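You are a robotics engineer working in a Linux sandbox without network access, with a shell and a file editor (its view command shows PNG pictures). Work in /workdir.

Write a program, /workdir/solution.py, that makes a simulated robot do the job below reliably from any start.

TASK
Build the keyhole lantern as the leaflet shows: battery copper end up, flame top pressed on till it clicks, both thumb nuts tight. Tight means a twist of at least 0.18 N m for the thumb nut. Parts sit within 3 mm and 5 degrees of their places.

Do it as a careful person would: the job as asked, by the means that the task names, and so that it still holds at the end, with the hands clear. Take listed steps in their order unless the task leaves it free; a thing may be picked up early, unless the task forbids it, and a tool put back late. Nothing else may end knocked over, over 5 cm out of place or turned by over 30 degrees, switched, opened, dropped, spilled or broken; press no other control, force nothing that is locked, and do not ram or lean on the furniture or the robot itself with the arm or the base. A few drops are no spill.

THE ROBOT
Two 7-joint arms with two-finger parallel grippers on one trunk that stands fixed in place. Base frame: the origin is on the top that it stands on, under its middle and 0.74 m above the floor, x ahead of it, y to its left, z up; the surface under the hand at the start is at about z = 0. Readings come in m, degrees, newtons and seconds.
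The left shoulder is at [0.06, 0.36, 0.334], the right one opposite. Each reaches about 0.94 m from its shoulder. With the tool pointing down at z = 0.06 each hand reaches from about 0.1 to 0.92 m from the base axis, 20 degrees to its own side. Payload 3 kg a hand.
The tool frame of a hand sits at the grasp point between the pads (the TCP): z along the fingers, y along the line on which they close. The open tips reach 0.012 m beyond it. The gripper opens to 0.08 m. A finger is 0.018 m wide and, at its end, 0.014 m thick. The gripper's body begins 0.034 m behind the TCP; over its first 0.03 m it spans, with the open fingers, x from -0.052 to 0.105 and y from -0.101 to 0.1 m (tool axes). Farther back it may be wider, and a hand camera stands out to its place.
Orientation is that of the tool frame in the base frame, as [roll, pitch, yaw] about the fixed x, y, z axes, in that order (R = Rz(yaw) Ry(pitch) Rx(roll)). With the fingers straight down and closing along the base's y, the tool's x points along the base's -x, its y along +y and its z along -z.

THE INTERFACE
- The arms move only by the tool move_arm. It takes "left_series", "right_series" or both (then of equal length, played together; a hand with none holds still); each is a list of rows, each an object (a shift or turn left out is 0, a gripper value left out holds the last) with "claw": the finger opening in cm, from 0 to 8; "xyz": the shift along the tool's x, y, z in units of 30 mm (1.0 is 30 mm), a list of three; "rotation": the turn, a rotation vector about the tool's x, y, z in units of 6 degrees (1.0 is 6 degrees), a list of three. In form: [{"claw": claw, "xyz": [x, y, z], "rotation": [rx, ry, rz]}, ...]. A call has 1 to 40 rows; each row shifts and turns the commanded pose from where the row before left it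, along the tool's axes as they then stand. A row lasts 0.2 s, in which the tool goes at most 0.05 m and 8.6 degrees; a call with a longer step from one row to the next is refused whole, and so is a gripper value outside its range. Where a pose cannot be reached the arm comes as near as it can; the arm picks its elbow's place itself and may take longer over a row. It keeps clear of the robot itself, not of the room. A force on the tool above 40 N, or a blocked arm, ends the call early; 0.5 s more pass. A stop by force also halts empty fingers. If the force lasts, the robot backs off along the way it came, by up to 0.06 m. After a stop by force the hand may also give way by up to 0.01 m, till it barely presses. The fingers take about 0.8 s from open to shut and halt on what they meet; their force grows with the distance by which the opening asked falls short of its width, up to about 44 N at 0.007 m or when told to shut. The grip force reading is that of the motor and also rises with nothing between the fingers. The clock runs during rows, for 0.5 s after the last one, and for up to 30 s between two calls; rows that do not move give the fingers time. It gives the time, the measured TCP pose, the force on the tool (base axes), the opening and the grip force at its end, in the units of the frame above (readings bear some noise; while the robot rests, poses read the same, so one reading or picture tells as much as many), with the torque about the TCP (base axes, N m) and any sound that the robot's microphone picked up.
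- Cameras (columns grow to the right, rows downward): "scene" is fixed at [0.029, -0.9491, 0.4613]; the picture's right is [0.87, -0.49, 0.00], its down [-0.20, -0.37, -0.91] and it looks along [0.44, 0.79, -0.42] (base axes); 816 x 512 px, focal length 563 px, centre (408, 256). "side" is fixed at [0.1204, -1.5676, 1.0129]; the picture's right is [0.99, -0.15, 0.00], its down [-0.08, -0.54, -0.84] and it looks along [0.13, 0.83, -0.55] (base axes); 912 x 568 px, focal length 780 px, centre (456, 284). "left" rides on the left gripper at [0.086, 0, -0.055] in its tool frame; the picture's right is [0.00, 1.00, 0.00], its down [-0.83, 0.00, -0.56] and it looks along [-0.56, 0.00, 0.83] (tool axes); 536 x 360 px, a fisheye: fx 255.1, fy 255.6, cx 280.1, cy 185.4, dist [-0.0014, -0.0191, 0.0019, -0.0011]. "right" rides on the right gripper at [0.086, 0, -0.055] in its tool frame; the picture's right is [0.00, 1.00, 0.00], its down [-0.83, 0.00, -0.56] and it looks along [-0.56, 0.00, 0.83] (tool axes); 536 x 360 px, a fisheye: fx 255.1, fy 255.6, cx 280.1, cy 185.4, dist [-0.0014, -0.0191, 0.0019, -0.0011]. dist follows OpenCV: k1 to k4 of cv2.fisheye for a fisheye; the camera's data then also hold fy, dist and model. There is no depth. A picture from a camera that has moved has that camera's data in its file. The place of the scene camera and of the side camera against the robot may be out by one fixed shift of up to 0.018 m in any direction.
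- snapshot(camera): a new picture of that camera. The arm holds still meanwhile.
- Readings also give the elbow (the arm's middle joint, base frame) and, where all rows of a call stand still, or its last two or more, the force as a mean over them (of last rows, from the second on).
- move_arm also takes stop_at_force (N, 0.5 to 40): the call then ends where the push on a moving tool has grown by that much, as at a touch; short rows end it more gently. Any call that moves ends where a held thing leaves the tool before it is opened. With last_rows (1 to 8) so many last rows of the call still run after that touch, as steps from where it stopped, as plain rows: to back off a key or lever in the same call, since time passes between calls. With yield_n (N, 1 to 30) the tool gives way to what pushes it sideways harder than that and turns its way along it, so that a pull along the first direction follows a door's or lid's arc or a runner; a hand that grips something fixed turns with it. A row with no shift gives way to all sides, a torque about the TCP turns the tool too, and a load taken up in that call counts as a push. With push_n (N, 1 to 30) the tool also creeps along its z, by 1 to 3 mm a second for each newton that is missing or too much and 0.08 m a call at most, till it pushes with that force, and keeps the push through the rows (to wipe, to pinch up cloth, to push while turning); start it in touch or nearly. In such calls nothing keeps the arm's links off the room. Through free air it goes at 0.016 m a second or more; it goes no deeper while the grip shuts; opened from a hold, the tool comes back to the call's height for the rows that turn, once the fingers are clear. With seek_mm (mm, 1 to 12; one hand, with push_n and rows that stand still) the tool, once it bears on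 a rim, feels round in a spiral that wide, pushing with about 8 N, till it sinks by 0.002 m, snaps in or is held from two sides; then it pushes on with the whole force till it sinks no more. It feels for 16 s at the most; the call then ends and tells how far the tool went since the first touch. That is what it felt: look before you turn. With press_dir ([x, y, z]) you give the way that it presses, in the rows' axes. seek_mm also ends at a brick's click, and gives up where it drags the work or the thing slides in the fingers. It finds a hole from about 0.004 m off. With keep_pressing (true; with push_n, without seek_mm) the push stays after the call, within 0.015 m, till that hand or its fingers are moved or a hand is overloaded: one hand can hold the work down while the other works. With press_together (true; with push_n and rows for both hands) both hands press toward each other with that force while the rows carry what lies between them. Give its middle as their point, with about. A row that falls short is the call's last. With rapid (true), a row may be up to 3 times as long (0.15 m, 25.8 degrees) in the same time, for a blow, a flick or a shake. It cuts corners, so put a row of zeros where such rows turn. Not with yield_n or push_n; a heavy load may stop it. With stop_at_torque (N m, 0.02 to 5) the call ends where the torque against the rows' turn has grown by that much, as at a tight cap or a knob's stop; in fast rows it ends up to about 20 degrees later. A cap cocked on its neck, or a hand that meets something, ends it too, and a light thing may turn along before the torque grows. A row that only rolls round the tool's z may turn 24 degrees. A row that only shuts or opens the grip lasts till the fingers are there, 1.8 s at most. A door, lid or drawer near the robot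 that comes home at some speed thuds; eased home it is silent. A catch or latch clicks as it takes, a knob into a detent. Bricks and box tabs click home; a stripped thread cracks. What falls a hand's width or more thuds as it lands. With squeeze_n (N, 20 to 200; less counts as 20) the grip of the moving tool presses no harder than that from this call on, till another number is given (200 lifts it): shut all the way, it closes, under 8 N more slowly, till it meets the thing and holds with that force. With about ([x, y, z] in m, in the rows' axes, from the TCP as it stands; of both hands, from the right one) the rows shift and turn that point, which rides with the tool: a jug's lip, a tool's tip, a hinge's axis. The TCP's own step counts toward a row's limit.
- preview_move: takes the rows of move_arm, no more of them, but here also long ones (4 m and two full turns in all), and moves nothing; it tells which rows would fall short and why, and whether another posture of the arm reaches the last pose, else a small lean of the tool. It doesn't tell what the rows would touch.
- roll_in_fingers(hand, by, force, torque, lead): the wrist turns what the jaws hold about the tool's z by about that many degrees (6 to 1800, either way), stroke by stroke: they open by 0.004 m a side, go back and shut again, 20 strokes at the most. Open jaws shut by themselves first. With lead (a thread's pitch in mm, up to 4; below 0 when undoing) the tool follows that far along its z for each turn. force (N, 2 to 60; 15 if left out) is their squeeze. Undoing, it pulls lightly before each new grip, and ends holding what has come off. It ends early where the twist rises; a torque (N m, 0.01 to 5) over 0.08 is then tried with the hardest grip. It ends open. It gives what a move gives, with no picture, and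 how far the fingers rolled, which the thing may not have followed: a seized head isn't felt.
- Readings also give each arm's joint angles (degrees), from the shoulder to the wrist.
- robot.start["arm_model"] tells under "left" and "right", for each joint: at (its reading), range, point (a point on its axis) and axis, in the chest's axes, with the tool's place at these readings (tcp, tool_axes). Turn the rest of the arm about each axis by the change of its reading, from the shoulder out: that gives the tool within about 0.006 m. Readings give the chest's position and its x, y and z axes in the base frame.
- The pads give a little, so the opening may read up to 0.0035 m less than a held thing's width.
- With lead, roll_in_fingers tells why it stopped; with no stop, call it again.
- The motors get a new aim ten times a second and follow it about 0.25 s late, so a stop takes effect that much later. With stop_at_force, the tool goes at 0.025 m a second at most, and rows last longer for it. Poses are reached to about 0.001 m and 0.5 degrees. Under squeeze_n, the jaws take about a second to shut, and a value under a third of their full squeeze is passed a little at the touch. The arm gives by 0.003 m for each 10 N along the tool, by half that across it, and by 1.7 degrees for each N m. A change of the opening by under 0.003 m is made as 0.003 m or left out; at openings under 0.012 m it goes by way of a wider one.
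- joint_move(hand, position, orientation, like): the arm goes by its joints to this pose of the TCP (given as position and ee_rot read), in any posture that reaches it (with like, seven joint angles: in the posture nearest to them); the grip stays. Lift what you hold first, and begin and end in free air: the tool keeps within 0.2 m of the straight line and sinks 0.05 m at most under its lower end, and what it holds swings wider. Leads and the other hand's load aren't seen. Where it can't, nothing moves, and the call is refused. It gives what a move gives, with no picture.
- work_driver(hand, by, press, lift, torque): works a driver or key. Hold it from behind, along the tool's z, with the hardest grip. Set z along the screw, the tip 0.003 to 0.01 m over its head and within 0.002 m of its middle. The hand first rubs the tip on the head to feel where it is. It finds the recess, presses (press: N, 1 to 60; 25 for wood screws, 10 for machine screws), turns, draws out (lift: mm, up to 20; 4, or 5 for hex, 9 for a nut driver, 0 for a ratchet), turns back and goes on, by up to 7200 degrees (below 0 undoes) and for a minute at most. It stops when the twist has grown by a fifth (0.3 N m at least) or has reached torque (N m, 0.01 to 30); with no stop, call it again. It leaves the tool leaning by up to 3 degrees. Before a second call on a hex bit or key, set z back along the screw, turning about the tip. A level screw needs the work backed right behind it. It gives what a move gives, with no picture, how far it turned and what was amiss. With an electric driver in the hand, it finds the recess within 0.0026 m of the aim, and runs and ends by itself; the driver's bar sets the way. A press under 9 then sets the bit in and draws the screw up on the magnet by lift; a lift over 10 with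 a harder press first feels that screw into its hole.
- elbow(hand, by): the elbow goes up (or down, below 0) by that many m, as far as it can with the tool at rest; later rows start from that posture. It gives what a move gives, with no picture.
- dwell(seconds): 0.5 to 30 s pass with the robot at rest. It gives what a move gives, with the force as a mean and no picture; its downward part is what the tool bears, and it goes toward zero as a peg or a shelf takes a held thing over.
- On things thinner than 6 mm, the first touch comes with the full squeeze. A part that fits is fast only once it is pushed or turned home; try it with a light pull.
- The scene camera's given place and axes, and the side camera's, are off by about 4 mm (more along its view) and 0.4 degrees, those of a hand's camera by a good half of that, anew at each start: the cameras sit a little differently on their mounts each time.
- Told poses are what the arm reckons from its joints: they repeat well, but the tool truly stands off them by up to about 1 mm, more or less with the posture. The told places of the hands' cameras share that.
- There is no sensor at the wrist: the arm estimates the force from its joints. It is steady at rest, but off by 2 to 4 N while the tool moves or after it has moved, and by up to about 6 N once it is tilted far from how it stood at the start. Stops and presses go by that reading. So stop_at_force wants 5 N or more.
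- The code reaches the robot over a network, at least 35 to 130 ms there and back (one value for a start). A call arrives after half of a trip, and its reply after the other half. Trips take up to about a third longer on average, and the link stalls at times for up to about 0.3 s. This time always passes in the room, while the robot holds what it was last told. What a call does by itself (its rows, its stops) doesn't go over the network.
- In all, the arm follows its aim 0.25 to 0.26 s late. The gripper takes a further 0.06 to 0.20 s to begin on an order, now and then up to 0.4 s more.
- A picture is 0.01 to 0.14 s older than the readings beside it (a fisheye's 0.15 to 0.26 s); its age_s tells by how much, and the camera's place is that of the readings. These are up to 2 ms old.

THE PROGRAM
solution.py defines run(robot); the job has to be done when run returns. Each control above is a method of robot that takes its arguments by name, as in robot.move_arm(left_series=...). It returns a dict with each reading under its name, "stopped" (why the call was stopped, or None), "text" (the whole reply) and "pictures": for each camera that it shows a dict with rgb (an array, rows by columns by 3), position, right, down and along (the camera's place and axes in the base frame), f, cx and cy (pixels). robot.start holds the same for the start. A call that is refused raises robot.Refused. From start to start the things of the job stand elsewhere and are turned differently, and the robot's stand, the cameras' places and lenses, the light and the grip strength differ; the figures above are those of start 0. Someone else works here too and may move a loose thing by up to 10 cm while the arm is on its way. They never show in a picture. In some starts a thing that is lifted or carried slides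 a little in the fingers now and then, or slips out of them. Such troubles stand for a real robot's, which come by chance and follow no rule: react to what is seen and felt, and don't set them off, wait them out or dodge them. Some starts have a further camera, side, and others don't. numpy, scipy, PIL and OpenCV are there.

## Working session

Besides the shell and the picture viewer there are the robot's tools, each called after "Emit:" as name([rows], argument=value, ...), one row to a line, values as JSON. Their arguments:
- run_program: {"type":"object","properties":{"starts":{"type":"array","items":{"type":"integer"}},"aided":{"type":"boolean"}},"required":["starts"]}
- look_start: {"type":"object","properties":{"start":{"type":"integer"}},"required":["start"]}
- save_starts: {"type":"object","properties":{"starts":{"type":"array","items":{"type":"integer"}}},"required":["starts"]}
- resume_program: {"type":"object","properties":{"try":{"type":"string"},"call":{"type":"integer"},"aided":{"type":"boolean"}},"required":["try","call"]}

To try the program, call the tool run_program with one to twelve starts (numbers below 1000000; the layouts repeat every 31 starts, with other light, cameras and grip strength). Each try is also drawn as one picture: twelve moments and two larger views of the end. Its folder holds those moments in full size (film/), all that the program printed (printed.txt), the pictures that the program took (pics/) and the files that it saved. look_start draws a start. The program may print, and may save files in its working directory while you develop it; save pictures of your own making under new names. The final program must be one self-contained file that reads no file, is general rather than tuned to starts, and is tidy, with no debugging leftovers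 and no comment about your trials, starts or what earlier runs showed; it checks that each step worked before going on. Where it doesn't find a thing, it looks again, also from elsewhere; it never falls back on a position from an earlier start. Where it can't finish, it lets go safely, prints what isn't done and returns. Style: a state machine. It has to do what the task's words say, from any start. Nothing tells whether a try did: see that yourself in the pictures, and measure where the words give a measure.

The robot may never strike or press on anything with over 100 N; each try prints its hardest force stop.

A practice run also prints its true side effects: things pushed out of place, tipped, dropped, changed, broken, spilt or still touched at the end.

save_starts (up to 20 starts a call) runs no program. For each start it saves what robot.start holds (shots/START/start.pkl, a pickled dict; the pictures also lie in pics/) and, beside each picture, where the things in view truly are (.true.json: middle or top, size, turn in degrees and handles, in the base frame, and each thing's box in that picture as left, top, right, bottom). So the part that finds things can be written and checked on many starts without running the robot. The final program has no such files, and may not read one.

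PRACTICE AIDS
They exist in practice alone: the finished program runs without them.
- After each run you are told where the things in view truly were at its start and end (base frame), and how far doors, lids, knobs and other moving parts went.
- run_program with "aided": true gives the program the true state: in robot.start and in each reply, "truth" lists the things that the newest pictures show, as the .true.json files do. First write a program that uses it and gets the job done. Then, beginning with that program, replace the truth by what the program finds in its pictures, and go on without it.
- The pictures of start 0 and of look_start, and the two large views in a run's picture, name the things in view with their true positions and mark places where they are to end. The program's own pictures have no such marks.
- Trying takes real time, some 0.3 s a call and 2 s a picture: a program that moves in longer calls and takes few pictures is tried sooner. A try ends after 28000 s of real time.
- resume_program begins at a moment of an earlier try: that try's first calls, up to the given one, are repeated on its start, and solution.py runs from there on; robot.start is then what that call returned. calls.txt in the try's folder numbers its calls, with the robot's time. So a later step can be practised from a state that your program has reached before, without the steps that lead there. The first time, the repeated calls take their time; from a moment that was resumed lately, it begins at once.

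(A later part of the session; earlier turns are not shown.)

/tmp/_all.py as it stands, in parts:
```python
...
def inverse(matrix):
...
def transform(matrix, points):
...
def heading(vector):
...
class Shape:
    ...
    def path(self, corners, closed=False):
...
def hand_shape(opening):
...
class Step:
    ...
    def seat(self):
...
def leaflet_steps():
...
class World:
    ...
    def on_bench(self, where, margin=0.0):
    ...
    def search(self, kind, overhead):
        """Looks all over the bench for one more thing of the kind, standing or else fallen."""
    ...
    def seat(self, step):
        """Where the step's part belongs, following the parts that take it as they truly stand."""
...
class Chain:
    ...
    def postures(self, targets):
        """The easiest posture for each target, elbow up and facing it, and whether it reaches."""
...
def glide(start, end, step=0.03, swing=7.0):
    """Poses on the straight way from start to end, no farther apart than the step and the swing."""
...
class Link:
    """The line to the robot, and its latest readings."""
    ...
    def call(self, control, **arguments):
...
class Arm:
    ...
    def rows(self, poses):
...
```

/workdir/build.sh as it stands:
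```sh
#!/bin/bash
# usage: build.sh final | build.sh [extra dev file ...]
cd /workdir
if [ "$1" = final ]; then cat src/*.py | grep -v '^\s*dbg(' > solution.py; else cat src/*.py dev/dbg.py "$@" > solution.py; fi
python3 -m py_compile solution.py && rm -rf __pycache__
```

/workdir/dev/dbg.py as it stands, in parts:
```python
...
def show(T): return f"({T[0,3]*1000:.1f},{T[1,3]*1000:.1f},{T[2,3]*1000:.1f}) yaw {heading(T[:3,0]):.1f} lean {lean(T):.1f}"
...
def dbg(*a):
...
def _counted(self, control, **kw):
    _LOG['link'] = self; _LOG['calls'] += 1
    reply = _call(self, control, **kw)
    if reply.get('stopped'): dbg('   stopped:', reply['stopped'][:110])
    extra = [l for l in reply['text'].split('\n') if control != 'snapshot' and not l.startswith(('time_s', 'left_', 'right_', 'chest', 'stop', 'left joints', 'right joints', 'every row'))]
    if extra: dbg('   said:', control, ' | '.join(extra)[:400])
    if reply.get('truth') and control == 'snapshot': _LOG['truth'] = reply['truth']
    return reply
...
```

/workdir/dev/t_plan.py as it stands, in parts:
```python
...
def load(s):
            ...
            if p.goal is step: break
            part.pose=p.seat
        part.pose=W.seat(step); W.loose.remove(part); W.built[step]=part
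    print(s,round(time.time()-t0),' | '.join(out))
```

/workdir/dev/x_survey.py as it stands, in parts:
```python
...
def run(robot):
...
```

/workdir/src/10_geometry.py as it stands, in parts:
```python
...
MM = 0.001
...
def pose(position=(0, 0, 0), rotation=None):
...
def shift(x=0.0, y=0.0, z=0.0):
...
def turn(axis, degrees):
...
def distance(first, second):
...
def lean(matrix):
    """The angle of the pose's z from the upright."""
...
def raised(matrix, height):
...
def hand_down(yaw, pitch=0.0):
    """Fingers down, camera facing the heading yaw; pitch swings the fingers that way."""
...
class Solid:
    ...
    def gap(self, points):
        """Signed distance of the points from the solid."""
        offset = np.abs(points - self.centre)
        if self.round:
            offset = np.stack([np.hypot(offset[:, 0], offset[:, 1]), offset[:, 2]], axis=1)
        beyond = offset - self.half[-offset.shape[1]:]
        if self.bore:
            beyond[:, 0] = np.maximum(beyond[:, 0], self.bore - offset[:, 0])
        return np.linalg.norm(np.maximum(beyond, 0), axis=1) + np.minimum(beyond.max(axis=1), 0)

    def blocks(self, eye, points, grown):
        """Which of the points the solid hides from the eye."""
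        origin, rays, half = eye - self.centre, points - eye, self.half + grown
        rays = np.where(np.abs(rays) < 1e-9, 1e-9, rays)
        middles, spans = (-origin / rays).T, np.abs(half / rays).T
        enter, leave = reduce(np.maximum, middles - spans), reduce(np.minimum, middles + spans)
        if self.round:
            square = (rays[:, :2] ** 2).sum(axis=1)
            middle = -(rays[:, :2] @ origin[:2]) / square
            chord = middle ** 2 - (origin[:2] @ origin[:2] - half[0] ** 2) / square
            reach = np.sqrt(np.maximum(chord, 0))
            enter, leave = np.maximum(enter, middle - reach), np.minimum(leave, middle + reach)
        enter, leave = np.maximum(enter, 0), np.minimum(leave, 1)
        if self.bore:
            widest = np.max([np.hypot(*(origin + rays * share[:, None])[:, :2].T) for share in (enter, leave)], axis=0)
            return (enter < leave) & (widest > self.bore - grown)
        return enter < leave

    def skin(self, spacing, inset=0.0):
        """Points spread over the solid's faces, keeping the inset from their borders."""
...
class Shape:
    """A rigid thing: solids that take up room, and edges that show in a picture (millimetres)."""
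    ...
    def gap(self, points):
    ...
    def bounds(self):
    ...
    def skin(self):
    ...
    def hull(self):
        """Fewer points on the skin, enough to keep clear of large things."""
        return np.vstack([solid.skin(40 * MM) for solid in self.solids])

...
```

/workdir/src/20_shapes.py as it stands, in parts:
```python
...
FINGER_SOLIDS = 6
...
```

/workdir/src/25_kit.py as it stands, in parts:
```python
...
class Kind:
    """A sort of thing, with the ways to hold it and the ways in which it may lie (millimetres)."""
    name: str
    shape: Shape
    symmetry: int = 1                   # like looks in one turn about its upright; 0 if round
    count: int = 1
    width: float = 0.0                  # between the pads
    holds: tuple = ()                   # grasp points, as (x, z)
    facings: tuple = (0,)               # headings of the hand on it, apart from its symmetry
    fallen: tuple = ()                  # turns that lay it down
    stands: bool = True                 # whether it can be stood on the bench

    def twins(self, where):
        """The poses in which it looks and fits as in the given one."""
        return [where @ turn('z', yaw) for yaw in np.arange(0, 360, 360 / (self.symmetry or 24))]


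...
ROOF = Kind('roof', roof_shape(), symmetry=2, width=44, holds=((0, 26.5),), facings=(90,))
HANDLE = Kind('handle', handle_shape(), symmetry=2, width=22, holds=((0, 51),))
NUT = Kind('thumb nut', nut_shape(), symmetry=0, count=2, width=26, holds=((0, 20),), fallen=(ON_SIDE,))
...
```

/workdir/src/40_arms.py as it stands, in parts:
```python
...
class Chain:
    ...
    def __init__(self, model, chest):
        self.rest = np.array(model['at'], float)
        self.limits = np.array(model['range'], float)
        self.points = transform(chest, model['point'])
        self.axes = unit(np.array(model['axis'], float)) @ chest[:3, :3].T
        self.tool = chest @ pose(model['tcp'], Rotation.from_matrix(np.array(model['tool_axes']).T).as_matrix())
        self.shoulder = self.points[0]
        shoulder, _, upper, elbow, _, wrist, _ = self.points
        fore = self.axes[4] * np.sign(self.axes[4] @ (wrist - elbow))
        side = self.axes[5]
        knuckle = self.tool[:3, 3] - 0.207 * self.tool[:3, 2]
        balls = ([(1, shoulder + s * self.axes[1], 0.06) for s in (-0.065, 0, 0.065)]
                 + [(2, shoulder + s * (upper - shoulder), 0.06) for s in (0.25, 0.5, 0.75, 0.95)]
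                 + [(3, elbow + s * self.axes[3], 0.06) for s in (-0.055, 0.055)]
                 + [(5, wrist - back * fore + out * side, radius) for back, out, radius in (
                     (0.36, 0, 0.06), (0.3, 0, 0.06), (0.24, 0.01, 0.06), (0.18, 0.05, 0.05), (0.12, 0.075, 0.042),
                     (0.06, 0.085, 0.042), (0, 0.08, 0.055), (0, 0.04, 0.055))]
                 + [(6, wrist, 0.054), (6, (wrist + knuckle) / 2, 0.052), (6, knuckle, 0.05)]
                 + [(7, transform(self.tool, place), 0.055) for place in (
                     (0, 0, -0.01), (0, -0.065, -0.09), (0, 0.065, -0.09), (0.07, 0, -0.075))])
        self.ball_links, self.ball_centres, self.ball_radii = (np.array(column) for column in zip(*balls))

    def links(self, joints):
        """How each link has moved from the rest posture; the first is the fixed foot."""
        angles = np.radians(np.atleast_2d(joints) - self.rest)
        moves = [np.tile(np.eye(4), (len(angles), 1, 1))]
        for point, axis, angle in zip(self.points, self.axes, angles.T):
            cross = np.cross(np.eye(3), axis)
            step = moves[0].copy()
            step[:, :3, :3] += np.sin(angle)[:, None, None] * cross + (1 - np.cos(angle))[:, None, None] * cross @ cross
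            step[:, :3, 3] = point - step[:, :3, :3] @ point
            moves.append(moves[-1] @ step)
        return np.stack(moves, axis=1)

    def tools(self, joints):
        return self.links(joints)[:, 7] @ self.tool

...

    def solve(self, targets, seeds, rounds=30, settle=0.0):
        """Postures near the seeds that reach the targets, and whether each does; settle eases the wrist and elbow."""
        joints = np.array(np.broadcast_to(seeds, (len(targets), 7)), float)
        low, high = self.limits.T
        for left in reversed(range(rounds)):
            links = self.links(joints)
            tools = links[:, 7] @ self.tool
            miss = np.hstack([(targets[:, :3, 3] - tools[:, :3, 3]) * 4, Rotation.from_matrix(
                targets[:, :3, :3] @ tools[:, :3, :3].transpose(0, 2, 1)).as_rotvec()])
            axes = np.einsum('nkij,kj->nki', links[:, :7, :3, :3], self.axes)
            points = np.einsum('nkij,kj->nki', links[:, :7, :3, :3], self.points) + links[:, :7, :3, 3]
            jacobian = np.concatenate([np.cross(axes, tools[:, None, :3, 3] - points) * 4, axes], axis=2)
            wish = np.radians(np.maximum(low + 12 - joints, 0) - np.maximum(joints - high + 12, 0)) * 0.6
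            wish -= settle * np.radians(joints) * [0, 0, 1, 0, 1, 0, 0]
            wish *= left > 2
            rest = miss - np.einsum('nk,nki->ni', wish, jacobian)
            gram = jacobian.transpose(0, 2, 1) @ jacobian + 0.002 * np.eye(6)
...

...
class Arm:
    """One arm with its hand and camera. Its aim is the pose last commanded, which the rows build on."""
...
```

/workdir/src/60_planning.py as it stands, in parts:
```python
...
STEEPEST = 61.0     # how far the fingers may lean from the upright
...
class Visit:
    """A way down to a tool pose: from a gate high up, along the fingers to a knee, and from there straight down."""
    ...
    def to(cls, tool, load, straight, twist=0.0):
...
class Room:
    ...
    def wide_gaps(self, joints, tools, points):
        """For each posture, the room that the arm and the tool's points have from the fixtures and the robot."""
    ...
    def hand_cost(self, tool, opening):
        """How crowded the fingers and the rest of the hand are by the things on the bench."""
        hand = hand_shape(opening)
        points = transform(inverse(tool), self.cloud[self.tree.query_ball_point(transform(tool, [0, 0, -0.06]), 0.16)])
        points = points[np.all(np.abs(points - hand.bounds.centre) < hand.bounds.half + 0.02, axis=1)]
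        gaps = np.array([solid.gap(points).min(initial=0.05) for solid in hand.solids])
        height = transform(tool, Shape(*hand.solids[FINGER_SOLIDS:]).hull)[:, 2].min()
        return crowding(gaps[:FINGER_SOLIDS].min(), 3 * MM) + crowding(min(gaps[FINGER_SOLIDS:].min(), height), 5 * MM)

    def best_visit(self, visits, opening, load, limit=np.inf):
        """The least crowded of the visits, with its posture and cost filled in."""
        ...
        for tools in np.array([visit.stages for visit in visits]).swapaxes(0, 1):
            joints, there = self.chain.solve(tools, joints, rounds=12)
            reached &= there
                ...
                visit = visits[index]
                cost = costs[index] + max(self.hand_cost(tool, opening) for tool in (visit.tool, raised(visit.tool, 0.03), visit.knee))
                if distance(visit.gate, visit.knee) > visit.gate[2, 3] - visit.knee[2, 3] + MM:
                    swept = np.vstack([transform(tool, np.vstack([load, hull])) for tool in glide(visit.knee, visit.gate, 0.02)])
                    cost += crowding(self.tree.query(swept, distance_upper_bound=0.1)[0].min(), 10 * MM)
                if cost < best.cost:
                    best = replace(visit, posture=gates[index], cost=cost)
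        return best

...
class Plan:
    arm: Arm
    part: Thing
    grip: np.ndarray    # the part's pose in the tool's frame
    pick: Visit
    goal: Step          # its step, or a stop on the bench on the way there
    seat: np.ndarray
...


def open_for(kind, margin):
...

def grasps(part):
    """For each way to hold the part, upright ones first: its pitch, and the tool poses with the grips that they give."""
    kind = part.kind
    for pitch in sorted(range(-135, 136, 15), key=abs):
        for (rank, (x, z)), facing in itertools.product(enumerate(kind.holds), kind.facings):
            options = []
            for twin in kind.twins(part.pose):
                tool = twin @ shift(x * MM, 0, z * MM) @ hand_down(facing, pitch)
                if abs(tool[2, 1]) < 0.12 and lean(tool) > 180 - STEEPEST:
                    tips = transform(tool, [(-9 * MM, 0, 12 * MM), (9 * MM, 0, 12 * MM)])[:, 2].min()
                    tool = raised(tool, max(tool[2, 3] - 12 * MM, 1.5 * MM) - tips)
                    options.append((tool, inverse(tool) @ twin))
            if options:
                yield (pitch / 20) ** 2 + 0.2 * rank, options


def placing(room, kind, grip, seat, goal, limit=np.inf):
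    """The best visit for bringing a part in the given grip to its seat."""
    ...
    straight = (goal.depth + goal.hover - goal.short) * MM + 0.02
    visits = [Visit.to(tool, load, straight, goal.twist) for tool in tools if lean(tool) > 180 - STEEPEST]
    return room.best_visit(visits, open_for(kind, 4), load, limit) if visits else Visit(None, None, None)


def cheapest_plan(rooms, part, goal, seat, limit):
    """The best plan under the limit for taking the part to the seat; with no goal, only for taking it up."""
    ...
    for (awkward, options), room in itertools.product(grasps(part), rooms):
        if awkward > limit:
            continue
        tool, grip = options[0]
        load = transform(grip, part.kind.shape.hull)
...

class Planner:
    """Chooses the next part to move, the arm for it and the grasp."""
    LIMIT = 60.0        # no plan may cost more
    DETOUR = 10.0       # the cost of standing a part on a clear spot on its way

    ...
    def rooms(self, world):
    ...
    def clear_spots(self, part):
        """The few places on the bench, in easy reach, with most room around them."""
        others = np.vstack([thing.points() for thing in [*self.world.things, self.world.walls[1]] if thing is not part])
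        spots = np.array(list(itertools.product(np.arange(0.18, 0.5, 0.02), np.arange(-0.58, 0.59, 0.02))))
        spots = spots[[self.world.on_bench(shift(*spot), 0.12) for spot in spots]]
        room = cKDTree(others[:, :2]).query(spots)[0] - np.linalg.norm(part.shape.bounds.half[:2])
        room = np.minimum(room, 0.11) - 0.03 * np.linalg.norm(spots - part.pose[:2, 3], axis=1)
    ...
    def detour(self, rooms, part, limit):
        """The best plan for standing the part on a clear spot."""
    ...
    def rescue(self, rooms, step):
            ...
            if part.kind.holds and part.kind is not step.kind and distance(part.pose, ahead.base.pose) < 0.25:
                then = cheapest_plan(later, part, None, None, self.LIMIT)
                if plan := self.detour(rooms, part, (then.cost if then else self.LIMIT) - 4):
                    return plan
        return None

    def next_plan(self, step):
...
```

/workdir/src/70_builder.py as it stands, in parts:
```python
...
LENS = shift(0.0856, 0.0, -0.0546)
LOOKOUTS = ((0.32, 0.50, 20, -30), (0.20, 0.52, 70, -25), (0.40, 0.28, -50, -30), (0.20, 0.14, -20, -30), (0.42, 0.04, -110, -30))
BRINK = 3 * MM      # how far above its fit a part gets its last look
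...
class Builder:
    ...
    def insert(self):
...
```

```bash
cd /workdir && cat /tmp/o1 /tmp/o2 | sed 's/ 0\.[0-9]\/[01]\.[0-9]//g'; ./build.sh
```

```text
0 97 dish* l30 1.3/4.0 | dish l45 0.5/8.9 | candle b r0 | battery l0 1.2/3.7 | flame to l15 0.7/2.4 | handle* l15 5.0/5.8 | amber tu r0 | post r0 | post r0 | post r0 | post r15 | panel r0 | panel r15 | panel l0 | panel l15 0.8/2.2 | thumb nu* r0 1.6/1.7 | roof l0 1.6/1.7 | handle l0 | thumb nu r0 | thumb nu r0
2 107 dish r0 2.3/4.4 | candle b r0 | battery l0 0.4/3.4 | handle* r0 1.1/1.3 | flame to r0 | amber tu l15 | post l0 | post l15 | post l30 2.9/5.9 | post l30 0.7/4.4 | panel r0 | panel r15 | panel l15 1.3/2.7 | panel l30 0.7/4.2 | roof r0 1.6/1.6 | handle r0 | thumb nu l0 | thumb nu r0
4 101 dish l0 0.4/3.3 | candle b l15 3.1/6.4 | battery r0 0.5/2.9 | flame to l0 | amber tu l0 | post l0 | handle* r15 1.4/2.5 | post l0 | post l15 | post l0 | panel r0 | panel l15 | panel r0 | panel l15 | roof r0 1.6/1.7 | handle r15 | thumb nu l0 | thumb nu r0 1.3/1.5
6 129 dish l0 2.5/6.5 | candle b l15 0.7/4.1 | battery l0 0.5/3.0 | flame to l15 0.8/2.4 | amber tu l0 1.2/1.4 | handle* l0 1.3/1.4 | post l0 | post r0 | post l0 | post l0 | panel r0 | panel r15 | panel r0 | panel l15 0.7/2.1 | roof r0 1.5/1.6 | handle l0 | thumb nu l0 | thumb nu* l30 2.8/5.7 | thumb nu r0
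8 89 dish l0 1.5/6.0 | candle b l0 | battery r45 0.5/9.0 | handle* l15 | flame to l0 | amber tu r0 | post l0 | post r0 | post r0 | post r0 | panel r0 | panel l15 0.4/2.0 | panel l0 | panel l15 1.0/2.4 | roof l0 1.6/1.7 | handle l15 | thumb nu r0 | thumb nu l0 9.8/10.0
10 104 dish l45 2.2/10.1 | candle b r0 2.8/3.2 | battery l0 0.4/2.9 | flame to r0 | amber tu l0 | handle* r15 1.4/2.0 | post l0 | post l0 | post l15 | post l15 | panel r0 | panel l15 | panel l0 | panel r15 | roof r0 1.6/1.7 | handle r0 | thumb nu* l15 | thumb nu l0 2.2/2.5 | thumb nu* r15 1.4/2.1 | thumb nu r0
1 153 dish r45 1.3/9.2 | candle b l0 1.7/2.1 | battery l15 1.1/4.7 | flame to r15 1.2/2.9 | amber tu l0 | post l0 | post l0 | post l15 | post l0 | panel l0 | panel l15 | panel r0 | panel l15 0.7/2.1 | roof r0 1.6/1.7 | handle: NONE | thumb nu* l15 | thumb nu l0 1.0/1.2 | thumb nu* l30 20.3/22.8 | thumb nu r0
3 80 dish l0 0.6/2.7 | candle b l15 1.0/4.3 | battery l0 0.4/2.9 | handle* r0 | flame to l0 | amber tu l30 1.2/6.9 | post l0 | post l0 | post l15 | post l0 | panel l0 | panel l15 | panel r15 | panel l15 0.6/2.0 | roof r0 1.6/1.6 | handle r0 | thumb nu l0 | thumb nu* l15 1.1/1.8 | thumb nu r0
5 135 dish l45 2.1/9.9 | candle b r0 | battery l0 0.4/2.9 | flame to l0 | amber tu r45 0.8/7.1 | post l0 | handle* r0 1.6/1.7 | post r0 | post r0 | post l15 | panel r0 | panel r15 | panel r0 | panel r15 0.6/2.0 | roof l0 1.7/1.7 | handle r0 | thumb nu* l15 1.5/2.2 | thumb nu r0 | thumb nu* l30 1.0/3.7 | thumb nu r0
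7 83 dish l0 0.6/2.9 | candle b l0 1.7/2.2 | battery r0 0.3/2.8 | flame to l15 7.4/9.1 | amber tu r0 | post l0 | handle* r0 2.3/2.4 | post l0 | post l15 | post l0 | panel l0 | panel l15 | panel r15 | panel l15 0.6/2.0 | roof r0 1.6/1.7 | handle r0 | thumb nu r0 | thumb nu l0
9 167 dish r45 0.7/8.6 | candle b l0 | battery r0 0.5/3.0 | flame to r0 | amber tu l15 8.2/9.1 | post l0 | post l0 | post l15 0.3/2.0 | post l0 | panel l0 | panel l15 | panel l15 | panel l15 | roof r0 1.6/1.7 | handle: NONE | thumb nu l0 | thumb nu* l30 1.7/4.3 | thumb nu r0
```

```bash
cd /workdir && cat > /tmp/d.py <<'E'
import sys; sys.path.insert(0,'dev')
from t_plan import *
import cProfile
W,arms=load(1); P=Planner(W,arms); rooms=P.rooms(W)
steps=leaflet_steps()
part=[t for t in W.loose if t.kind is DISH][0]
for awk,opts in list(grasps(part))[:3]:
  for room in rooms:
    grip=opts[0][1]; v=placing(room,DISH,grip,W.seat(steps[0]),steps[0]); print('dish place',awk,room.arm.side,v.cost,heading(v.tool[:3,0]),v.posture is not None and v.posture.round())
    l=transform(grip,DISH.shape.hull); v=room.best_visit([Visit.to(t,l,0.06) for t,_ in opts],0.071,l); print('    pick',v.cost)
part=[t for t in W.loose if t.kind is HANDLE][0]
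print(show(inverse(W.bench.pose)@part.pose))
for awk,opts in list(grasps(part))[:5]:
  for room in rooms:
    for tool,g in opts:
        (q,),(ok,)=room.chain.postures(tool[None]); op=open_for(HANDLE,6)
        print(round(awk,1),room.arm.side,round(heading(tool[:3,0])),ok,q.round(),room.wide_gaps(q[None],tool[None],hand_shape(op).hull).round(3),round(room.hand_cost(tool,op),1))
print([show(s) for s in P.clear_spots(part)])
cProfile.run('P.next_plan(steps[0])','/tmp/prof')
import pstats; pstats.Stats('/tmp/prof').sort_stats('cumtime').print_stats(18)
E
OMP_NUM_THREADS=1 python3 /tmp/d.py | cut -c1-160
```

```text
dish place 0.0 left 2.4410734445217206 34.84056020760921 [ 49. -24.   0. 155.  -0.  49. -97.]
    pick inf
dish place 0.0 right 3.12388298646255 -55.15944791758894 [ 60.  -2.   0. 133.  -0.  49. -65.]
    pick 4000000.314610086
dish place 0.5625 left 250002.6973424985 124.84603002326672 [ 50.  -9.   0. 138.  -2.  66.  -5.]
    pick 1.1014116282091249
dish place 0.5625 right 250002.75429496198 -55.16492702517061 [ 69.   5.  -1. 123. -14.  62. -49.]
    pick 0.620940729362056
dish place 0.5625 left 250002.77662390788 34.83445983366046 [  44.  -20.   -6.  151.   15.   54. -117.]
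    pick 1.1168346303146028
dish place 0.5625 right 250002.78665434808 34.83445983366046 [  56.   11.    1.  114.    6.   70. -161.]
    pick 0.6687787789394263
(-56.6,34.2,-0.1) yaw 81.99 lean 0.05
0.0 left -108 True [ 34.  24.  -0. 136.  -0.  20. 106.] [-0.003] 0.3
0.0 left 72 True [ 34.  24.  -0. 136.  -0.  20. -74.] [-0.003] 0.4
0.0 right -108 True [ 47.  35.  -0. 114.  -0.  31. -25.] [-0.003] 0.3
0.0 right 72 True [  43.   35.    4.  114.   -4.   31. -203.] [-0.003] 0.4
0.6 left -108 True [  8.  26.  24. 137.  17.  17.  85.] [-0.006] 0.3
0.6 left 72 True [ 51.  26. -14. 132. -16.  29. -56.] [0.002] 0.3
0.6 right -108 True [ 51.  40.  -4. 102.  -5.  52. -20.] [-0.006] 0.3
0.6 right 72 True [  29.   35.   15.  123.   -6.   10. -205.] [0.002] 0.3
0.6 left -108 True [ 62.  27. -24. 132.  -7.  28. 118.] [0.002] 0.3
0.6 left 72 True [  8.  26.  24. 137.  17.  17. -95.] [-0.006] 250000.3
0.6 right -108 True [ 35.  34.  11. 123.   5.  10. -33.] [0.002] 0.3
0.6 right 72 True [  50.   40.   -2.  102.   -6.   52. -200.] [-0.006] 250000.3
2.2 left -108 True [-13.  32.  41. 136.  32.  19.  64.] [-0.011] 0.3
2.2 left 72 True [ 60.  29. -20. 126. -27.  42. -43.] [-0.002] 0.3
2.2 right -108 True [ 54.  48.  -5.  86.  -7.  74. -19.] [-0.011] 0.3
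2.2 right 72 True [  15.   40.   25.  128.  -16.   -9. -203.] [-0.006] 0.3
2.2 left -108 False [ 85.  37. -42. 128.  -4.  38. 119.] [-0.002] 0.3
2.2 left 72 True [ -13.   32.   41.  136.   32.   19. -116.] [-0.011] 250000.3
2.2 right -108 True [ 15.  40.  28. 129.  -5.  -9. -33.] [-0.005] 0.3
2.2 right 72 True [  53.   48.   -5.   86.   -8.   74. -198.] [-0.011] 250000.3
['(480.0,-480.0,0.0) yaw 0.00 lean 0.00', '(400.0,-460.0,0.0) yaw 0.00 lean 0.00', '(180.0,580.0,0.0) yaw 0.00 lean 0.00']
Sun Jan  3 15:15:43 2027    /tmp/prof

         9650284 function calls (9612796 primitive calls) in 19.034 seconds

   Ordered by: cumulative time
   List reduced from 250 to 18 due to restriction <18>

   ncalls  tottime  percall  cumtime  percall filename:lineno(function)
        1    0.000    0.000   19.035   19.035 {built-in method builtins.exec}
        1    0.000    0.000   19.035   19.035 <string>:1(<module>)
        1    0.000    0.000   19.035   19.035 /tmp/_all.py:1400(next_plan)
       10    0.008    0.001   18.975    1.898 /tmp/_all.py:1336(cheapest_plan)
      121    1.249    0.010   18.725    0.155 /tmp/_all.py:1232(best_visit)
        1    0.000    0.000    9.224    9.224 /tmp/_all.py:1388(rescue)
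      484    1.267    0.003    8.186    0.017 /tmp/_all.py:1018(solve)
        9    0.001    0.000    5.424    0.603 /tmp/_all.py:1325(placing)
41081/3593    0.014    0.000    5.043    0.001 {built-in method builtins.max}
     1136    0.004    0.000    5.040    0.004 /tmp/_all.py:1245(<genexpr>)
      852    0.726    0.001    5.036    0.006 /tmp/_all.py:1223(hand_cost)
     8474    1.335    0.000    4.614    0.001 /tmp/_all.py:994(links)
        7    0.000    0.000    3.928    0.561 /tmp/_all.py:1380(detour)
      121    0.024    0.000    3.802    0.031 /tmp/_all.py:1040(postures)
      363    0.840    0.002    3.765    0.010 /tmp/_all.py:1208(wide_gaps)
    17010    0.845    0.000    2.888    0.000 /tmp/_all.py:107(gap)
   106528    2.831    0.000    2.831    0.000 {method 'reduce' of 'numpy.ufunc' objects}
```

```bash
cd /workdir && python3 - <<'E'
p='src/40_arms.py'; s=open(p).read()
a=s.index('        angles = np.radians(np.atleast_2d(joints) - self.rest)'); b=s.index('    def tools(self')
s=s[:a]+'''        angles = np.radians(np.atleast_2d(joints) - self.rest).T[..., None, None]
        steps = np.eye(4) + np.sin(angles) * self.screws + (1 - np.cos(angles)) * (self.screws @ self.screws)
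        return np.stack(list(itertools.accumulate(steps, np.matmul, initial=0 * steps[0] + np.eye(4))), axis=1)

'''+s[b:]
s=s.replace('''        self.shoulder = self.points[0]
''','''        self.screws = np.zeros((7, 1, 4, 4))
        self.screws[:, 0, :3, :3] = np.cross(np.eye(3), self.axes[:, None])
        self.screws[:, 0, :3, 3] = np.cross(self.points, self.axes)
        self.shoulder = self.points[0]
''')
s=s.replace('''            axes = np.einsum('nkij,kj->nki', links[:, :7, :3, :3], self.axes)
            points = np.einsum('nkij,kj->nki', links[:, :7, :3, :3], self.points) + links[:, :7, :3, 3]
''','''            axes = (links[:, :7, :3, :3] @ self.axes[..., None])[..., 0]
            points = (links[:, :7, :3, :3] @ self.points[..., None])[..., 0] + links[:, :7, :3, 3]
''').replace("rounds=30, settle","rounds=18, settle")
open(p,'w').write(s)

p='src/10_geometry.py'; s=open(p).read()
a=s.index('        offset = np.abs(points - self.centre)'); b=s.index('    def blocks(')
s=s[:a]+'''        x, y, z = np.abs(points - self.centre).T
        if self.round:
            radius = np.hypot(x, y)
            beyond = [np.maximum(radius - self.half[0], self.bore - radius if self.bore else -np.inf), z - self.half[2]]
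        else:
            beyond = [x - self.half[0], y - self.half[1], z - self.half[2]]
        return np.sqrt(sum(np.maximum(way, 0) ** 2 for way in beyond)) + np.minimum(reduce(np.maximum, beyond), 0)

'''+s[b:]
s=s.replace("return np.vstack([solid.skin(40 * MM) for solid in self.solids])","return np.vstack([solid.skin(60 * MM) for solid in self.solids])")
open(p,'w').write(s)

p='src/60_planning.py'; s=open(p).read()
s=s.replace('''        points = transform(inverse(tool), self.cloud[self.tree.query_ball_point(transform(tool, [0, 0, -0.06]), 0.16)])
        points = points[np.all(np.abs(points - hand.bounds.centre) < hand.bounds.half + 0.02, axis=1)]
        gaps = np.array([solid.gap(points).min(initial=0.05) for solid in hand.solids])
        height = transform(tool, Shape(*hand.solids[FINGER_SOLIDS:]).hull)[:, 2].min()
''','''        points = transform(inverse(tool), self.cloud[self.cloud[:, 2] > tool[2, 3] - 0.04])
        points = points[hand.bounds.gap(points) < 0.02]
        gaps = np.array([solid.gap(points).min(initial=0.05) for solid in hand.solids])
        height = transform(tool, hand.hull[hand.hull[:, 2] < -0.03])[:, 2].min()
''')
s=s.replace("tools, joints, rounds=12)","tools, joints, rounds=7)")
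s=s.replace('''                cost = costs[index] + max(self.hand_cost(tool, opening) for tool in (visit.tool, raised(visit.tool, 0.03), visit.knee))
                if distance(visit.gate, visit.knee) > visit.gate[2, 3] - visit.knee[2, 3] + MM:
''','''                cost = costs[index] + self.hand_cost(visit.tool, opening)
                if cost < min(best.cost, limit) and lean(visit.tool) < 175:
                    cost = max(cost, *(costs[index] + self.hand_cost(raised(visit.tool, up), opening) for up in (0.02, 0.04, 0.06)))
''')
s=s.replace("                if cost < best.cost:\n                    best = replace","                if cost < min(best.cost, limit):\n                    best = replace")
a=s.index('def grasps(part):'); b=s.index('def placing(')
s=s[:a]+'''def grasps(part):
    """For each way to hold the part, upright ones first: how awkward it is, and the tool poses with the grips they give."""
    kind, twins = part.kind, part.kind.twins(part.pose)
    slants = sorted(itertools.product(range(-135, 136, 15), kind.rolls), key=lambda slant: np.hypot(slant[0], 4 * slant[1]))
    for (pitch, roll), (rank, (x, z)), facing in itertools.product(slants, enumerate(kind.holds), kind.facings):
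        hold, options = shift(x * MM, 0, z * MM) @ hand_down(facing, pitch), []
        for twin in twins:
            tool = twin @ hold
            if abs(tool[2, 1]) < 0.12 and lean(tool) > 180 - STEEPEST:
                tips = transform(tool, [(-9 * MM, 0, 12 * MM), (9 * MM, 0, 12 * MM)])[:, 2].min()
                tool = raised(tool, max(tool[2, 3] - 12 * MM, 1.5 * MM) - tips)
                options.append((tool @ turn('x', roll), inverse(tool) @ twin))
        if options:
            yield (pitch / 20) ** 2 + (roll / 5) ** 2 + 0.2 * rank, options


'''+s[b:]
s=s.replace('''    visits = [Visit.to(tool, load, straight, goal.twist) for tool in tools if lean(tool) > 180 - STEEPEST]
''','''    steepest = 32 if goal.depth and kind.stands else STEEPEST
    visits = [Visit.to(tool, load, straight, goal.twist) for tool in tools if lean(tool) > 180 - steepest]
''')
s=s.replace("        if awkward > limit:\n            continue\n","        if awkward > limit or np.linalg.norm(part.pose[:3, 3] - room.chain.shoulder) > 0.92:\n            continue\n")
s=s.replace('''                then = cheapest_plan(later, part, None, None, self.LIMIT)
                if plan := self.detour(rooms, part, (then.cost if then else self.LIMIT) - 4):
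                    return plan
''','''                if then := cheapest_plan(later, part, None, None, 3.0):
                    continue
                now = cheapest_plan(rooms, part, None, None, self.LIMIT)
                if now and not cheapest_plan(later, part, None, None, now.cost + 3) and (plan := self.detour(rooms, part, now.cost + 10)):
                    return plan
''').replace("if then := cheapest_plan","if cheapest_plan")
s=s.replace("DETOUR = 10.0 ","DETOUR = 8.0  ")
s=s.replace("    part: Thing\n    grip: np.ndarray    # the part's pose in the tool's frame\n","    part: Thing\n    grip: np.ndarray    # the part's pose in the tool's frame, once the fingers have closed\n")
open(p,'w').write(s)
p='src/25_kit.py'; s=open(p).read()
s=s.replace("    fallen: tuple = ()  ","    rolls: tuple = (0,)                 # sideways leans of the hand, which the part follows as the fingers close\n    fallen: tuple = ()  ")
s=s.replace("holds=((0, 51),))","holds=((0, 52),), rolls=(0, -7, 7, -14, 14))")
open(p,'w').write(s)
E
grep -n "lean(visit.tool) < 175" -A6 src/60_planning.py; (OMP_NUM_THREADS=1 python3 dev/t_plan.py 1 > /tmp/o1 2>&1 & OMP_NUM_THREADS=1 python3 dev/t_plan.py 9 > /tmp/o2 2>&1; wait); cat /tmp/o1 /tmp/o2| sed 's/ 0\.[0-9]\/[01]\.[0-9]//g'
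```

```text
83:                if cost < min(best.cost, limit) and lean(visit.tool) < 175:
84-                    cost = max(cost, *(costs[index] + self.hand_cost(raised(visit.tool, up), opening) for up in (0.02, 0.04, 0.06)))
85-                    swept = np.vstack([transform(tool, np.vstack([load, hull])) for tool in glide(visit.knee, visit.gate, 0.02)])
86-                    cost += crowding(self.tree.query(swept, distance_upper_bound=0.1)[0].min(), 10 * MM)
87-                if cost < min(best.cost, limit):
88-                    best = replace(visit, posture=gates[index], cost=cost)
89-        return best
1 68 dish* l30 0.6/2.9 | dish* l30 0.4/3.4 | dish* l30 0.4/3.4 | dish* l30 0.4/3.4 | dish* l30 0.4/3.4 | candle b l0 1.5/1.9 | battery l15 1.0/4.7 | flame to r15 1.2/2.9 | amber tu l0 | post l0 | handle* r7 6.7/8.7 | post l0 | post l15 | post l0 | panel l0 | panel l15 | panel r0 | panel l15 0.7/2.1 | roof r0 1.6/1.7 | handle r0 | thumb nu* l15 | thumb nu l0 1.0/1.2 | thumb nu* l30 20.3/22.8 | thumb nu r0
9 61 dish* r15 1.0/1.7 | dish r0 0.3/3.2 | candle b l0 | battery r0 0.5/3.0 | flame to r0 | amber tu l15 8.2/9.1 | post l0 | handle* r14 3.4/11.3 | post l0 | post l15 0.3/2.0 | post l0 | panel l0 | panel l15 | panel l15 | panel l15 | roof r0 1.6/1.7 | handle r0 | thumb nu l0 | thumb nu* l30 1.7/4.3 | thumb nu r0
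```

```bash
cd /workdir && python3 - <<'E'
p='src/60_planning.py'; s=open(p).read()
s=s.replace('''        spots = spots[[self.world.on_bench(shift(*spot), 0.12) for spot in spots]]
''','''        reach = np.min([np.linalg.norm(spots - arm.chain.shoulder[:2], axis=1) for arm in self.arms], axis=0)
        spots = spots[(reach > 0.275) & [self.world.on_bench(shift(*spot), 0.1) for spot in spots]]
''')
s=s.replace("np.arange(0.18, 0.5, 0.02)","np.arange(0.18, 0.6, 0.02)")
open(p,'w').write(s)
p='dev/t_plan.py'; s=open(p).read()
s=s.replace("            part.pose=p.seat\n","            part.pose=p.seat; out[-1]+=str(p.seat[:2,3].round(2))\n")
open(p,'w').write(s)
E
./build.sh; (OMP_NUM_THREADS=1 python3 dev/t_plan.py 1 > /tmp/o1 2>&1 & OMP_NUM_THREADS=1 python3 dev/t_plan.py 3 > /tmp/o2 2>&1; wait); cat /tmp/o1 /tmp/o2| sed 's/ 0\.[0-9]\/[01]\.[0-9]//g'
```

```text
1 77 dish* l15 1.1/1.9[0.24 0.58] | dish* l15[0.24 0.58] | dish* l15[0.24 0.58] | dish* l15[0.24 0.58] | dish* l15[0.24 0.58] | candle b l0 1.5/1.9 | battery l15 1.0/4.7 | flame to r15 1.2/2.9 | amber tu l0 | post l0 | handle* r7 6.7/8.7[ 0.48 -0.48] | post l0 | post l15 | post l0 | panel l0 | panel l15 | panel r0 | panel l15 0.7/2.1 | roof r0 1.6/1.7 | handle r0 | thumb nu* l15[ 0.32 -0.26] | thumb nu l0 | thumb nu* l30 20.3/22.8[ 0.34 -0.18] | thumb nu r0
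3 33 dish l0 0.6/2.7 | candle b l15 1.0/4.1 | battery l0 0.4/2.9 | handle* r0[ 0.52 -0.38] | flame to l0 | amber tu l30 1.2/6.9 | post l0 | post l0 | post l15 | post l0 | panel l0 | panel l15 | panel r15 | panel l15 0.6/2.0 | roof r0 1.6/1.6 | handle r0 | thumb nu l0 | thumb nu* l15 1.1/1.8[ 0.34 -0.12] | thumb nu r0
```

Emit:
run_program(starts=[3], aided=true)

```text
start 3: the program ran to its end; ended at 122 s after 80 calls; force stops 0; side effects: none; picture: runs/008_start3/film.png
truly, at the start (base frame, m): grooved post middle [0.502, 0.475, 0.084], turned -109.0 degrees; lantern panel middle [0.434, 0.351, 0.072], turned -109.0 degrees; grooved post middle [0.577, 0.449, 0.084], turned -109.0 degrees; lantern panel middle [0.474, 0.338, 0.072], turned -109.0 degrees; grooved post middle [0.482, 0.418, 0.084], turned -109.0 degrees; lantern panel middle [0.513, 0.324, 0.072], turned -109.0 degrees; grooved post middle [0.557, 0.392, 0.084], turned -109.0 degrees; lantern panel middle [0.553, 0.31, 0.072], turned -109.0 degrees; candle dish middle [0.198, -0.032, 0.008], turned -20.0 degrees; candle body middle [0.082, -0.153, 0.021], turned -150.0 degrees; battery middle [0.245, -0.214, 0.025], turned -159.0 degrees; amber tube middle [0.123, -0.245, 0.049], turned 26.0 degrees; lantern roof middle [0.377, -0.102, 0.015], turned -114.0 degrees; lantern handle middle [0.252, 0.179, 0.027], turned 76.0 degrees; flame top middle [0.472, 0.042, 0.02], turned 64.0 degrees; thumb nut middle [0.164, 0.094, 0.009], turned -153.0 degrees
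truly, at the end (base frame, m): grooved post middle [0.502, 0.475, 0.084], turned -109.0 degrees; lantern panel middle [0.434, 0.351, 0.072], turned -109.0 degrees; grooved post middle [0.577, 0.449, 0.084], turned -109.0 degrees; lantern panel middle [0.474, 0.338, 0.072], turned -109.0 degrees; grooved post middle [0.482, 0.418, 0.084], turned -109.0 degrees; lantern panel middle [0.513, 0.324, 0.072], turned -109.0 degrees; grooved post middle [0.557, 0.392, 0.084], turned -109.0 degrees; lantern panel middle [0.553, 0.31, 0.072], turned -109.0 degrees; candle dish middle [0.341, 0.134, 0.026], turned 72.0 degrees; candle body middle [0.082, -0.153, 0.021], turned -150.0 degrees; battery middle [0.245, -0.214, 0.025], turned -159.0 degrees; amber tube middle [0.123, -0.245, 0.049], turned 26.0 degrees; lantern roof middle [0.377, -0.102, 0.015], turned -114.0 degrees; lantern handle middle [0.252, 0.179, 0.027], turned 76.0 degrees; flame top middle [0.472, 0.042, 0.02], turned 64.0 degrees; thumb nut middle [0.164, 0.094, 0.009], turned -153.0 degrees
approach: joint_move was refused: it found no way there; nothing moved
```

```bash
cd /workdir && ls runs/008_start3; cut -c1-260 runs/008_start3/log.txt | grep -v 'search\|rack ('; tail -5 runs/008_start3/calls.txt
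```

```text
calls.txt
film
film.png
log.txt
pics
printed.txt
solution.py
[0 0s] WITHDRAW 
[2 4s] SURVEY 
[2 4s]    route [1.]
[3 6s] lookouts [False  True  True  True  True]
[3 6s]    route [1.]
[6 10s]    route [3.2 5.9 4.  3.9 1.7]
[11 17s]    route [1.1]
[14 20s]    route [1.]
[17 24s]    route [9000001.2 9000001.6 9000001.6 9000002.        2. ]
[20 30s] lookouts [False  True  True  True  True]
[20 30s]    route [1.]
[23 33s]    route [3.2 5.9 4.  3.9 1.7]
[28 40s]    route [1.1]
[31 43s]    route [1.]
[34 47s] fixtures (555.8,82.7,-0.1) yaw -13.4 lean 0.0 0.7845078869074685 (340.8,135.4,0.8) yaw 76.5 lean 0.0 0.7520398498340841
[34 47s] stock [('base', '(340.5,135.3,0.9) yaw 76.5 lean 0.0'), ('rack', '(511.2,382.9,-0.1) yaw -109.3 lean 0.0'), ('panel', '(433.7,351.8,7.8) yaw -109.7 lean 0.0'), ('panel', '(512.8,324.1,7.9) yaw -109.8 lean 0.0'), ('panel', '(473.2,337.9,7.9) yaw -109.3
[34 47s] mounts [array([ 0.99,  0.53,  3.12,  0.03, -0.22, -0.1 ]), array([-0.25,  3.63, -0.43,  0.01,  0.23, -0.32])]
[34 47s] CHOOSE 
[34 47s] plan dish left (197.7,-31.3,17.5) yaw 30.0 lean 180.0 2.7
[34 47s] APPROACH dish
[34 47s]    route [2.9]
[36 74s]    route [1.5]
[41 82s]    located [ 0.54  0.72  0.37 -0.   -0.    0.  ] 0.69 TRUE-est [0.4 0.2 0.2] yaw 130.0 tilt 0 z [0.0, 0.015]
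[41 82s] GRASP dish
[48 90s]    located [ 0.01  0.08 -0.   -0.   -0.    0.  ] 0.58 TRUE-est [0.3 0.3 0.2] yaw 130.0 tilt 0 z [0.0, 0.015]
[53 94s]    width 0.0581 22.3 [ 0.9  0.6 -1.5]
[55 96s]    gripped [ 0.21 -0.03  0.47  0.1  -0.01  0.29] probe [-0.1   0.72 -0.02  0.03 -0.07  0.  ] 0.54 TRUE-est [0.3 0.3 0.2] yaw 129.7 tilt 0 z [0.0, 0.015]
[56 98s] CARRY dish
[56 98s]    place (340.6,135.1,35.8) yaw 121.5 lean 180.0 1.6
[56 98s]    route [1.2]
[57 100s] ALIGN dish
[60 103s]    held [0.19 0.52 0.11 0.03 0.22 0.  ] 0.46 TRUE-est [-0.6  0.2 -0.5] yaw 129.7 tilt 0 z [0.043, 0.058]
[60 103s]    drift [-0.62  0.48 -0.9 ] [-0.02  0.   -0.01] []
[67 109s]    held [-0.35 -0.   -0.37  0.03  0.02 -0.  ] 0.5 TRUE-est [-0.4  0.3 -0.7] yaw 129.7 tilt 0 z [0.025, 0.04]
[67 109s]    drift [-0.69  0.55 -1.15] [-0.03  0.01 -0.01] []
[71 112s]    aligned [-0.15 -0.32 -0.19 -0.34 -0.2  -0.28]
[71 112s] INSERT dish
[74 115s]    inserted False -0.7 [2.3 1.3 2.7] [-0.64  0.08  0.71 -0.24 -0.2  -0.28] probe [ 0.03  0.15 -0.04  0.07  0.3  -0.  ] 0.57 TRUE-est [-0.8 -0.2  0.2] yaw 130.2 tilt 0 z [0.018, 0.033]
[74 115s] RELEASE dish
[76 117s] CHECK dish
[78 118s]    drift [-0.77  0.31 -1.03] [-0.02  0.01 -0.01] []
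[78 118s]    checked [ 0.53  0.06 -0.43 -0.08  0.14 -0.  ] 0.68 TRUE-est [ 0.1 -0.8  1.1] yaw 130.5 tilt 0 z [0.018, 0.033]
[79 120s] CHOOSE dish
[79 120s] plan candle body left (82.5,-152.5,37.9) yaw -60.0 lean 165.0 4.2
[79 120s] APPROACH candle body
[79 120s]    route [1.8]
[80 120s] TROUBLE joint_move was refused: it found no way there; nothing moved
75 116.0 s move_arm
76 116.9 s move_arm
77 118.0 s dwell
78 118.0 s snapshot
79 120.2 s move_arm
```

```bash
cd /workdir && sed -i 's/reach > 0.275/reach > 0.32/' src/60_planning.py && sed -i 's/LOOKOUTS = ((0.32, 0.50/LOOKOUTS = ((0.27, 0.50/' src/70_builder.py && cat > dev/x_prev.py <<'E'

import pickle
def run(robot):
    print([k for k in robot.start][:3], 'arm_model' in robot.start)
    link = Link(robot)
    if 'arm_model' not in link.readings: link.readings['arm_model'] = pickle.load(open('/workdir/shots/3/start.pkl', 'rb'))['arm_model']
    a = Arm(link, 'left')
    for pitch, yaw in ((15, -60), (-15, 120), (0, -60), (0, 120), (0,-90)):
        tool = shift(0.0825, -0.1525, 0.0379) @ hand_down(yaw, pitch)
        v = Visit.to(tool, np.zeros((0, 3)), 0.07)
        poses = glide(a.aim, v.gate, 0.04, 12) + glide(v.gate, v.knee, 0.04) + glide(v.knee, v.tool, 0.04)
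        print(pitch, yaw, len(poses), show(v.gate), link.call('preview_move', left_series=a.rows(poses))['text'][:420])
E
./build.sh dev/x_prev.py
```

```text
(no output)
```

Emit:
resume_program(try="008_start3", call=79)

```text
start 3: the program ran to its end; ended at 121 s after 5 calls; force stops 0; side effects: none; picture: runs/009_start3/film.png
truly, at the start (base frame, m): grooved post middle [0.502, 0.475, 0.084], turned -109.0 degrees; lantern panel middle [0.434, 0.351, 0.072], turned -109.0 degrees; grooved post middle [0.577, 0.449, 0.084], turned -109.0 degrees; lantern panel middle [0.474, 0.338, 0.072], turned -109.0 degrees; grooved post middle [0.482, 0.418, 0.084], turned -109.0 degrees; lantern panel middle [0.513, 0.324, 0.072], turned -109.0 degrees; grooved post middle [0.557, 0.392, 0.084], turned -109.0 degrees; lantern panel middle [0.553, 0.31, 0.072], turned -109.0 degrees; candle dish middle [0.198, -0.032, 0.008], turned -20.0 degrees; candle body middle [0.082, -0.153, 0.021], turned -150.0 degrees; battery middle [0.245, -0.214, 0.025], turned -159.0 degrees; amber tube middle [0.123, -0.245, 0.049], turned 26.0 degrees; lantern roof middle [0.377, -0.102, 0.015], turned -114.0 degrees; lantern handle middle [0.252, 0.179, 0.027], turned 76.0 degrees; flame top middle [0.472, 0.042, 0.02], turned 64.0 degrees; thumb nut middle [0.164, 0.094, 0.009], turned -153.0 degrees
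truly, at the end (base frame, m): grooved post middle [0.502, 0.475, 0.084], turned -109.0 degrees; lantern panel middle [0.434, 0.351, 0.072], turned -109.0 degrees; grooved post middle [0.577, 0.449, 0.084], turned -109.0 degrees; lantern panel middle [0.474, 0.338, 0.072], turned -109.0 degrees; grooved post middle [0.482, 0.418, 0.084], turned -109.0 degrees; lantern panel middle [0.513, 0.324, 0.072], turned -109.0 degrees; grooved post middle [0.557, 0.392, 0.084], turned -109.0 degrees; lantern panel middle [0.553, 0.31, 0.072], turned -109.0 degrees; candle dish middle [0.341, 0.134, 0.026], turned 72.0 degrees; candle body middle [0.082, -0.153, 0.021], turned -150.0 degrees; battery middle [0.245, -0.214, 0.025], turned -159.0 degrees; amber tube middle [0.123, -0.245, 0.049], turned 26.0 degrees; lantern roof middle [0.377, -0.102, 0.015], turned -114.0 degrees; lantern handle middle [0.252, 0.179, 0.027], turned 76.0 degrees; flame top middle [0.472, 0.042, 0.02], turned 64.0 degrees; thumb nut middle [0.164, 0.094, 0.009], turned -153.0 degrees
['stopped', 'text', 'time_s'] True
15 -60 16 (63.9,-120.3,251.6) yaw 120.0 lean 165.0 left hand would fall short: row 12, 13, 14, 15, 16 (row 12: the arm would meet the robot's body; short by 0.022 m and 0.0 degrees; another posture of the arm reaches the last pose)
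-15 120 21 (63.9,-120.3,251.6) yaw -60.0 lean 165.0 left hand would fall short: row 12, 13, 14, 15, 16, 17, 18, 19, 20, 21 (row 12: the arm would meet the robot's body; short by 0.014 m and 7.0 degrees; another posture of the arm reaches the last pose)
0 -60 16 (82.5,-152.5,252.0) yaw 120.0 lean 180.0 every row is in reach
0 120 21 (82.5,-152.5,252.0) yaw -60.0 lean 180.0 left hand would fall short: row 12, 13, 14, 15, 16, 17, 18, 19, 20, 21 (row 12: the arm would meet the robot's body; short by 0.023 m and 11.0 degrees; another posture of the arm reaches the last pose)
0 -90 16 (82.5,-152.5,252.0) yaw 90.0 lean 180.0 every row is in reach
```

```bash
cd /workdir && cat > dev/x_prev.py <<'E'

import re, json
def run(robot):
    link = Link(robot)
    a = Arm(link, 'left')
    out = []
    def probe_line(p0, p1, yaw, pitch=0):
        A, B = shift(*p0) @ hand_down(yaw, pitch), shift(*p1) @ hand_down(yaw, pitch)
        pre = glide(a.aim, A, 0.08, 25); line = [shift(*(np.array(p1) - p0) * s) @ A for s in np.linspace(0, 1, 41 - len(pre))[1:]]
        t = link.call('preview_move', left_series=a.rows(pre + line))['text']
        m = re.search(r'\(row (\d+): ([^;]*); short by ([\d.]+) m and ([\d.]+)', t)
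        if m:
            k = int(m[1]) - 1; T = (pre + line)[k]
            out.append((T.tolist(), m[2], float(m[3]), k < len(pre)))
            dbg(p0, p1, yaw, pitch, '->', T[:3, 3].round(3), 'PRE' if k < len(pre) else '', m[2][-22:], m[3], m[4])
        else: dbg(p0, p1, yaw, pitch, t[:60])
    for z in (0.02, 0.1, 0.2, 0.3, 0.4):
        for yaw in (0, -90, 180): probe_line((0.30, 0, z), (0.0, 0, z), yaw)
    for z in (0.02, 0.15, 0.3):
        for y in (-0.1, -0.18, -0.26, -0.36):
            for yaw in (0, -90): probe_line((0.30, y, z), (0.0, y, z), yaw)
    json.dump(out, open('probe.json', 'w'))
E
sed -i "s/if extra: dbg/if extra and control != 'preview_move': dbg/" dev/dbg.py; ./build.sh dev/x_prev.py
```

```text
(no output)
```

Emit:
resume_program(try="008_start3", call=79)

```text
start 3: the program ran to its end; ended at 123 s after 39 calls; force stops 0; side effects: none; picture: runs/010_start3/film.png
truly, at the start (base frame, m): grooved post middle [0.502, 0.475, 0.084], turned -109.0 degrees; lantern panel middle [0.434, 0.351, 0.072], turned -109.0 degrees; grooved post middle [0.577, 0.449, 0.084], turned -109.0 degrees; lantern panel middle [0.474, 0.338, 0.072], turned -109.0 degrees; grooved post middle [0.482, 0.418, 0.084], turned -109.0 degrees; lantern panel middle [0.513, 0.324, 0.072], turned -109.0 degrees; grooved post middle [0.557, 0.392, 0.084], turned -109.0 degrees; lantern panel middle [0.553, 0.31, 0.072], turned -109.0 degrees; candle dish middle [0.198, -0.032, 0.008], turned -20.0 degrees; candle body middle [0.082, -0.153, 0.021], turned -150.0 degrees; battery middle [0.245, -0.214, 0.025], turned -159.0 degrees; amber tube middle [0.123, -0.245, 0.049], turned 26.0 degrees; lantern roof middle [0.377, -0.102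, 0.015], turned -114.0 degrees; lantern handle middle [0.252, 0.179, 0.027], turned 76.0 degrees; flame top middle [0.472, 0.042, 0.02], turned 64.0 degrees; thumb nut middle [0.164, 0.094, 0.009], turned -153.0 degrees
truly, at the end (base frame, m): grooved post middle [0.502, 0.475, 0.084], turned -109.0 degrees; lantern panel middle [0.434, 0.351, 0.072], turned -109.0 degrees; grooved post middle [0.577, 0.449, 0.084], turned -109.0 degrees; lantern panel middle [0.474, 0.338, 0.072], turned -109.0 degrees; grooved post middle [0.482, 0.418, 0.084], turned -109.0 degrees; lantern panel middle [0.513, 0.324, 0.072], turned -109.0 degrees; grooved post middle [0.557, 0.392, 0.084], turned -109.0 degrees; lantern panel middle [0.553, 0.31, 0.072], turned -109.0 degrees; candle dish middle [0.341, 0.134, 0.026], turned 72.0 degrees; candle body middle [0.082, -0.153, 0.021], turned -150.0 degrees; battery middle [0.245, -0.214, 0.025], turned -159.0 degrees; amber tube middle [0.123, -0.245, 0.049], turned 26.0 degrees; lantern roof middle [0.377, -0.102, 0.015], turned -114.0 degrees; lantern handle middle [0.252, 0.179, 0.027], turned 76.0 degrees; flame top middle [0.472, 0.042, 0.02], turned 64.0 degrees; thumb nut middle [0.164, 0.094, 0.009], turned -153.0 degrees
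```

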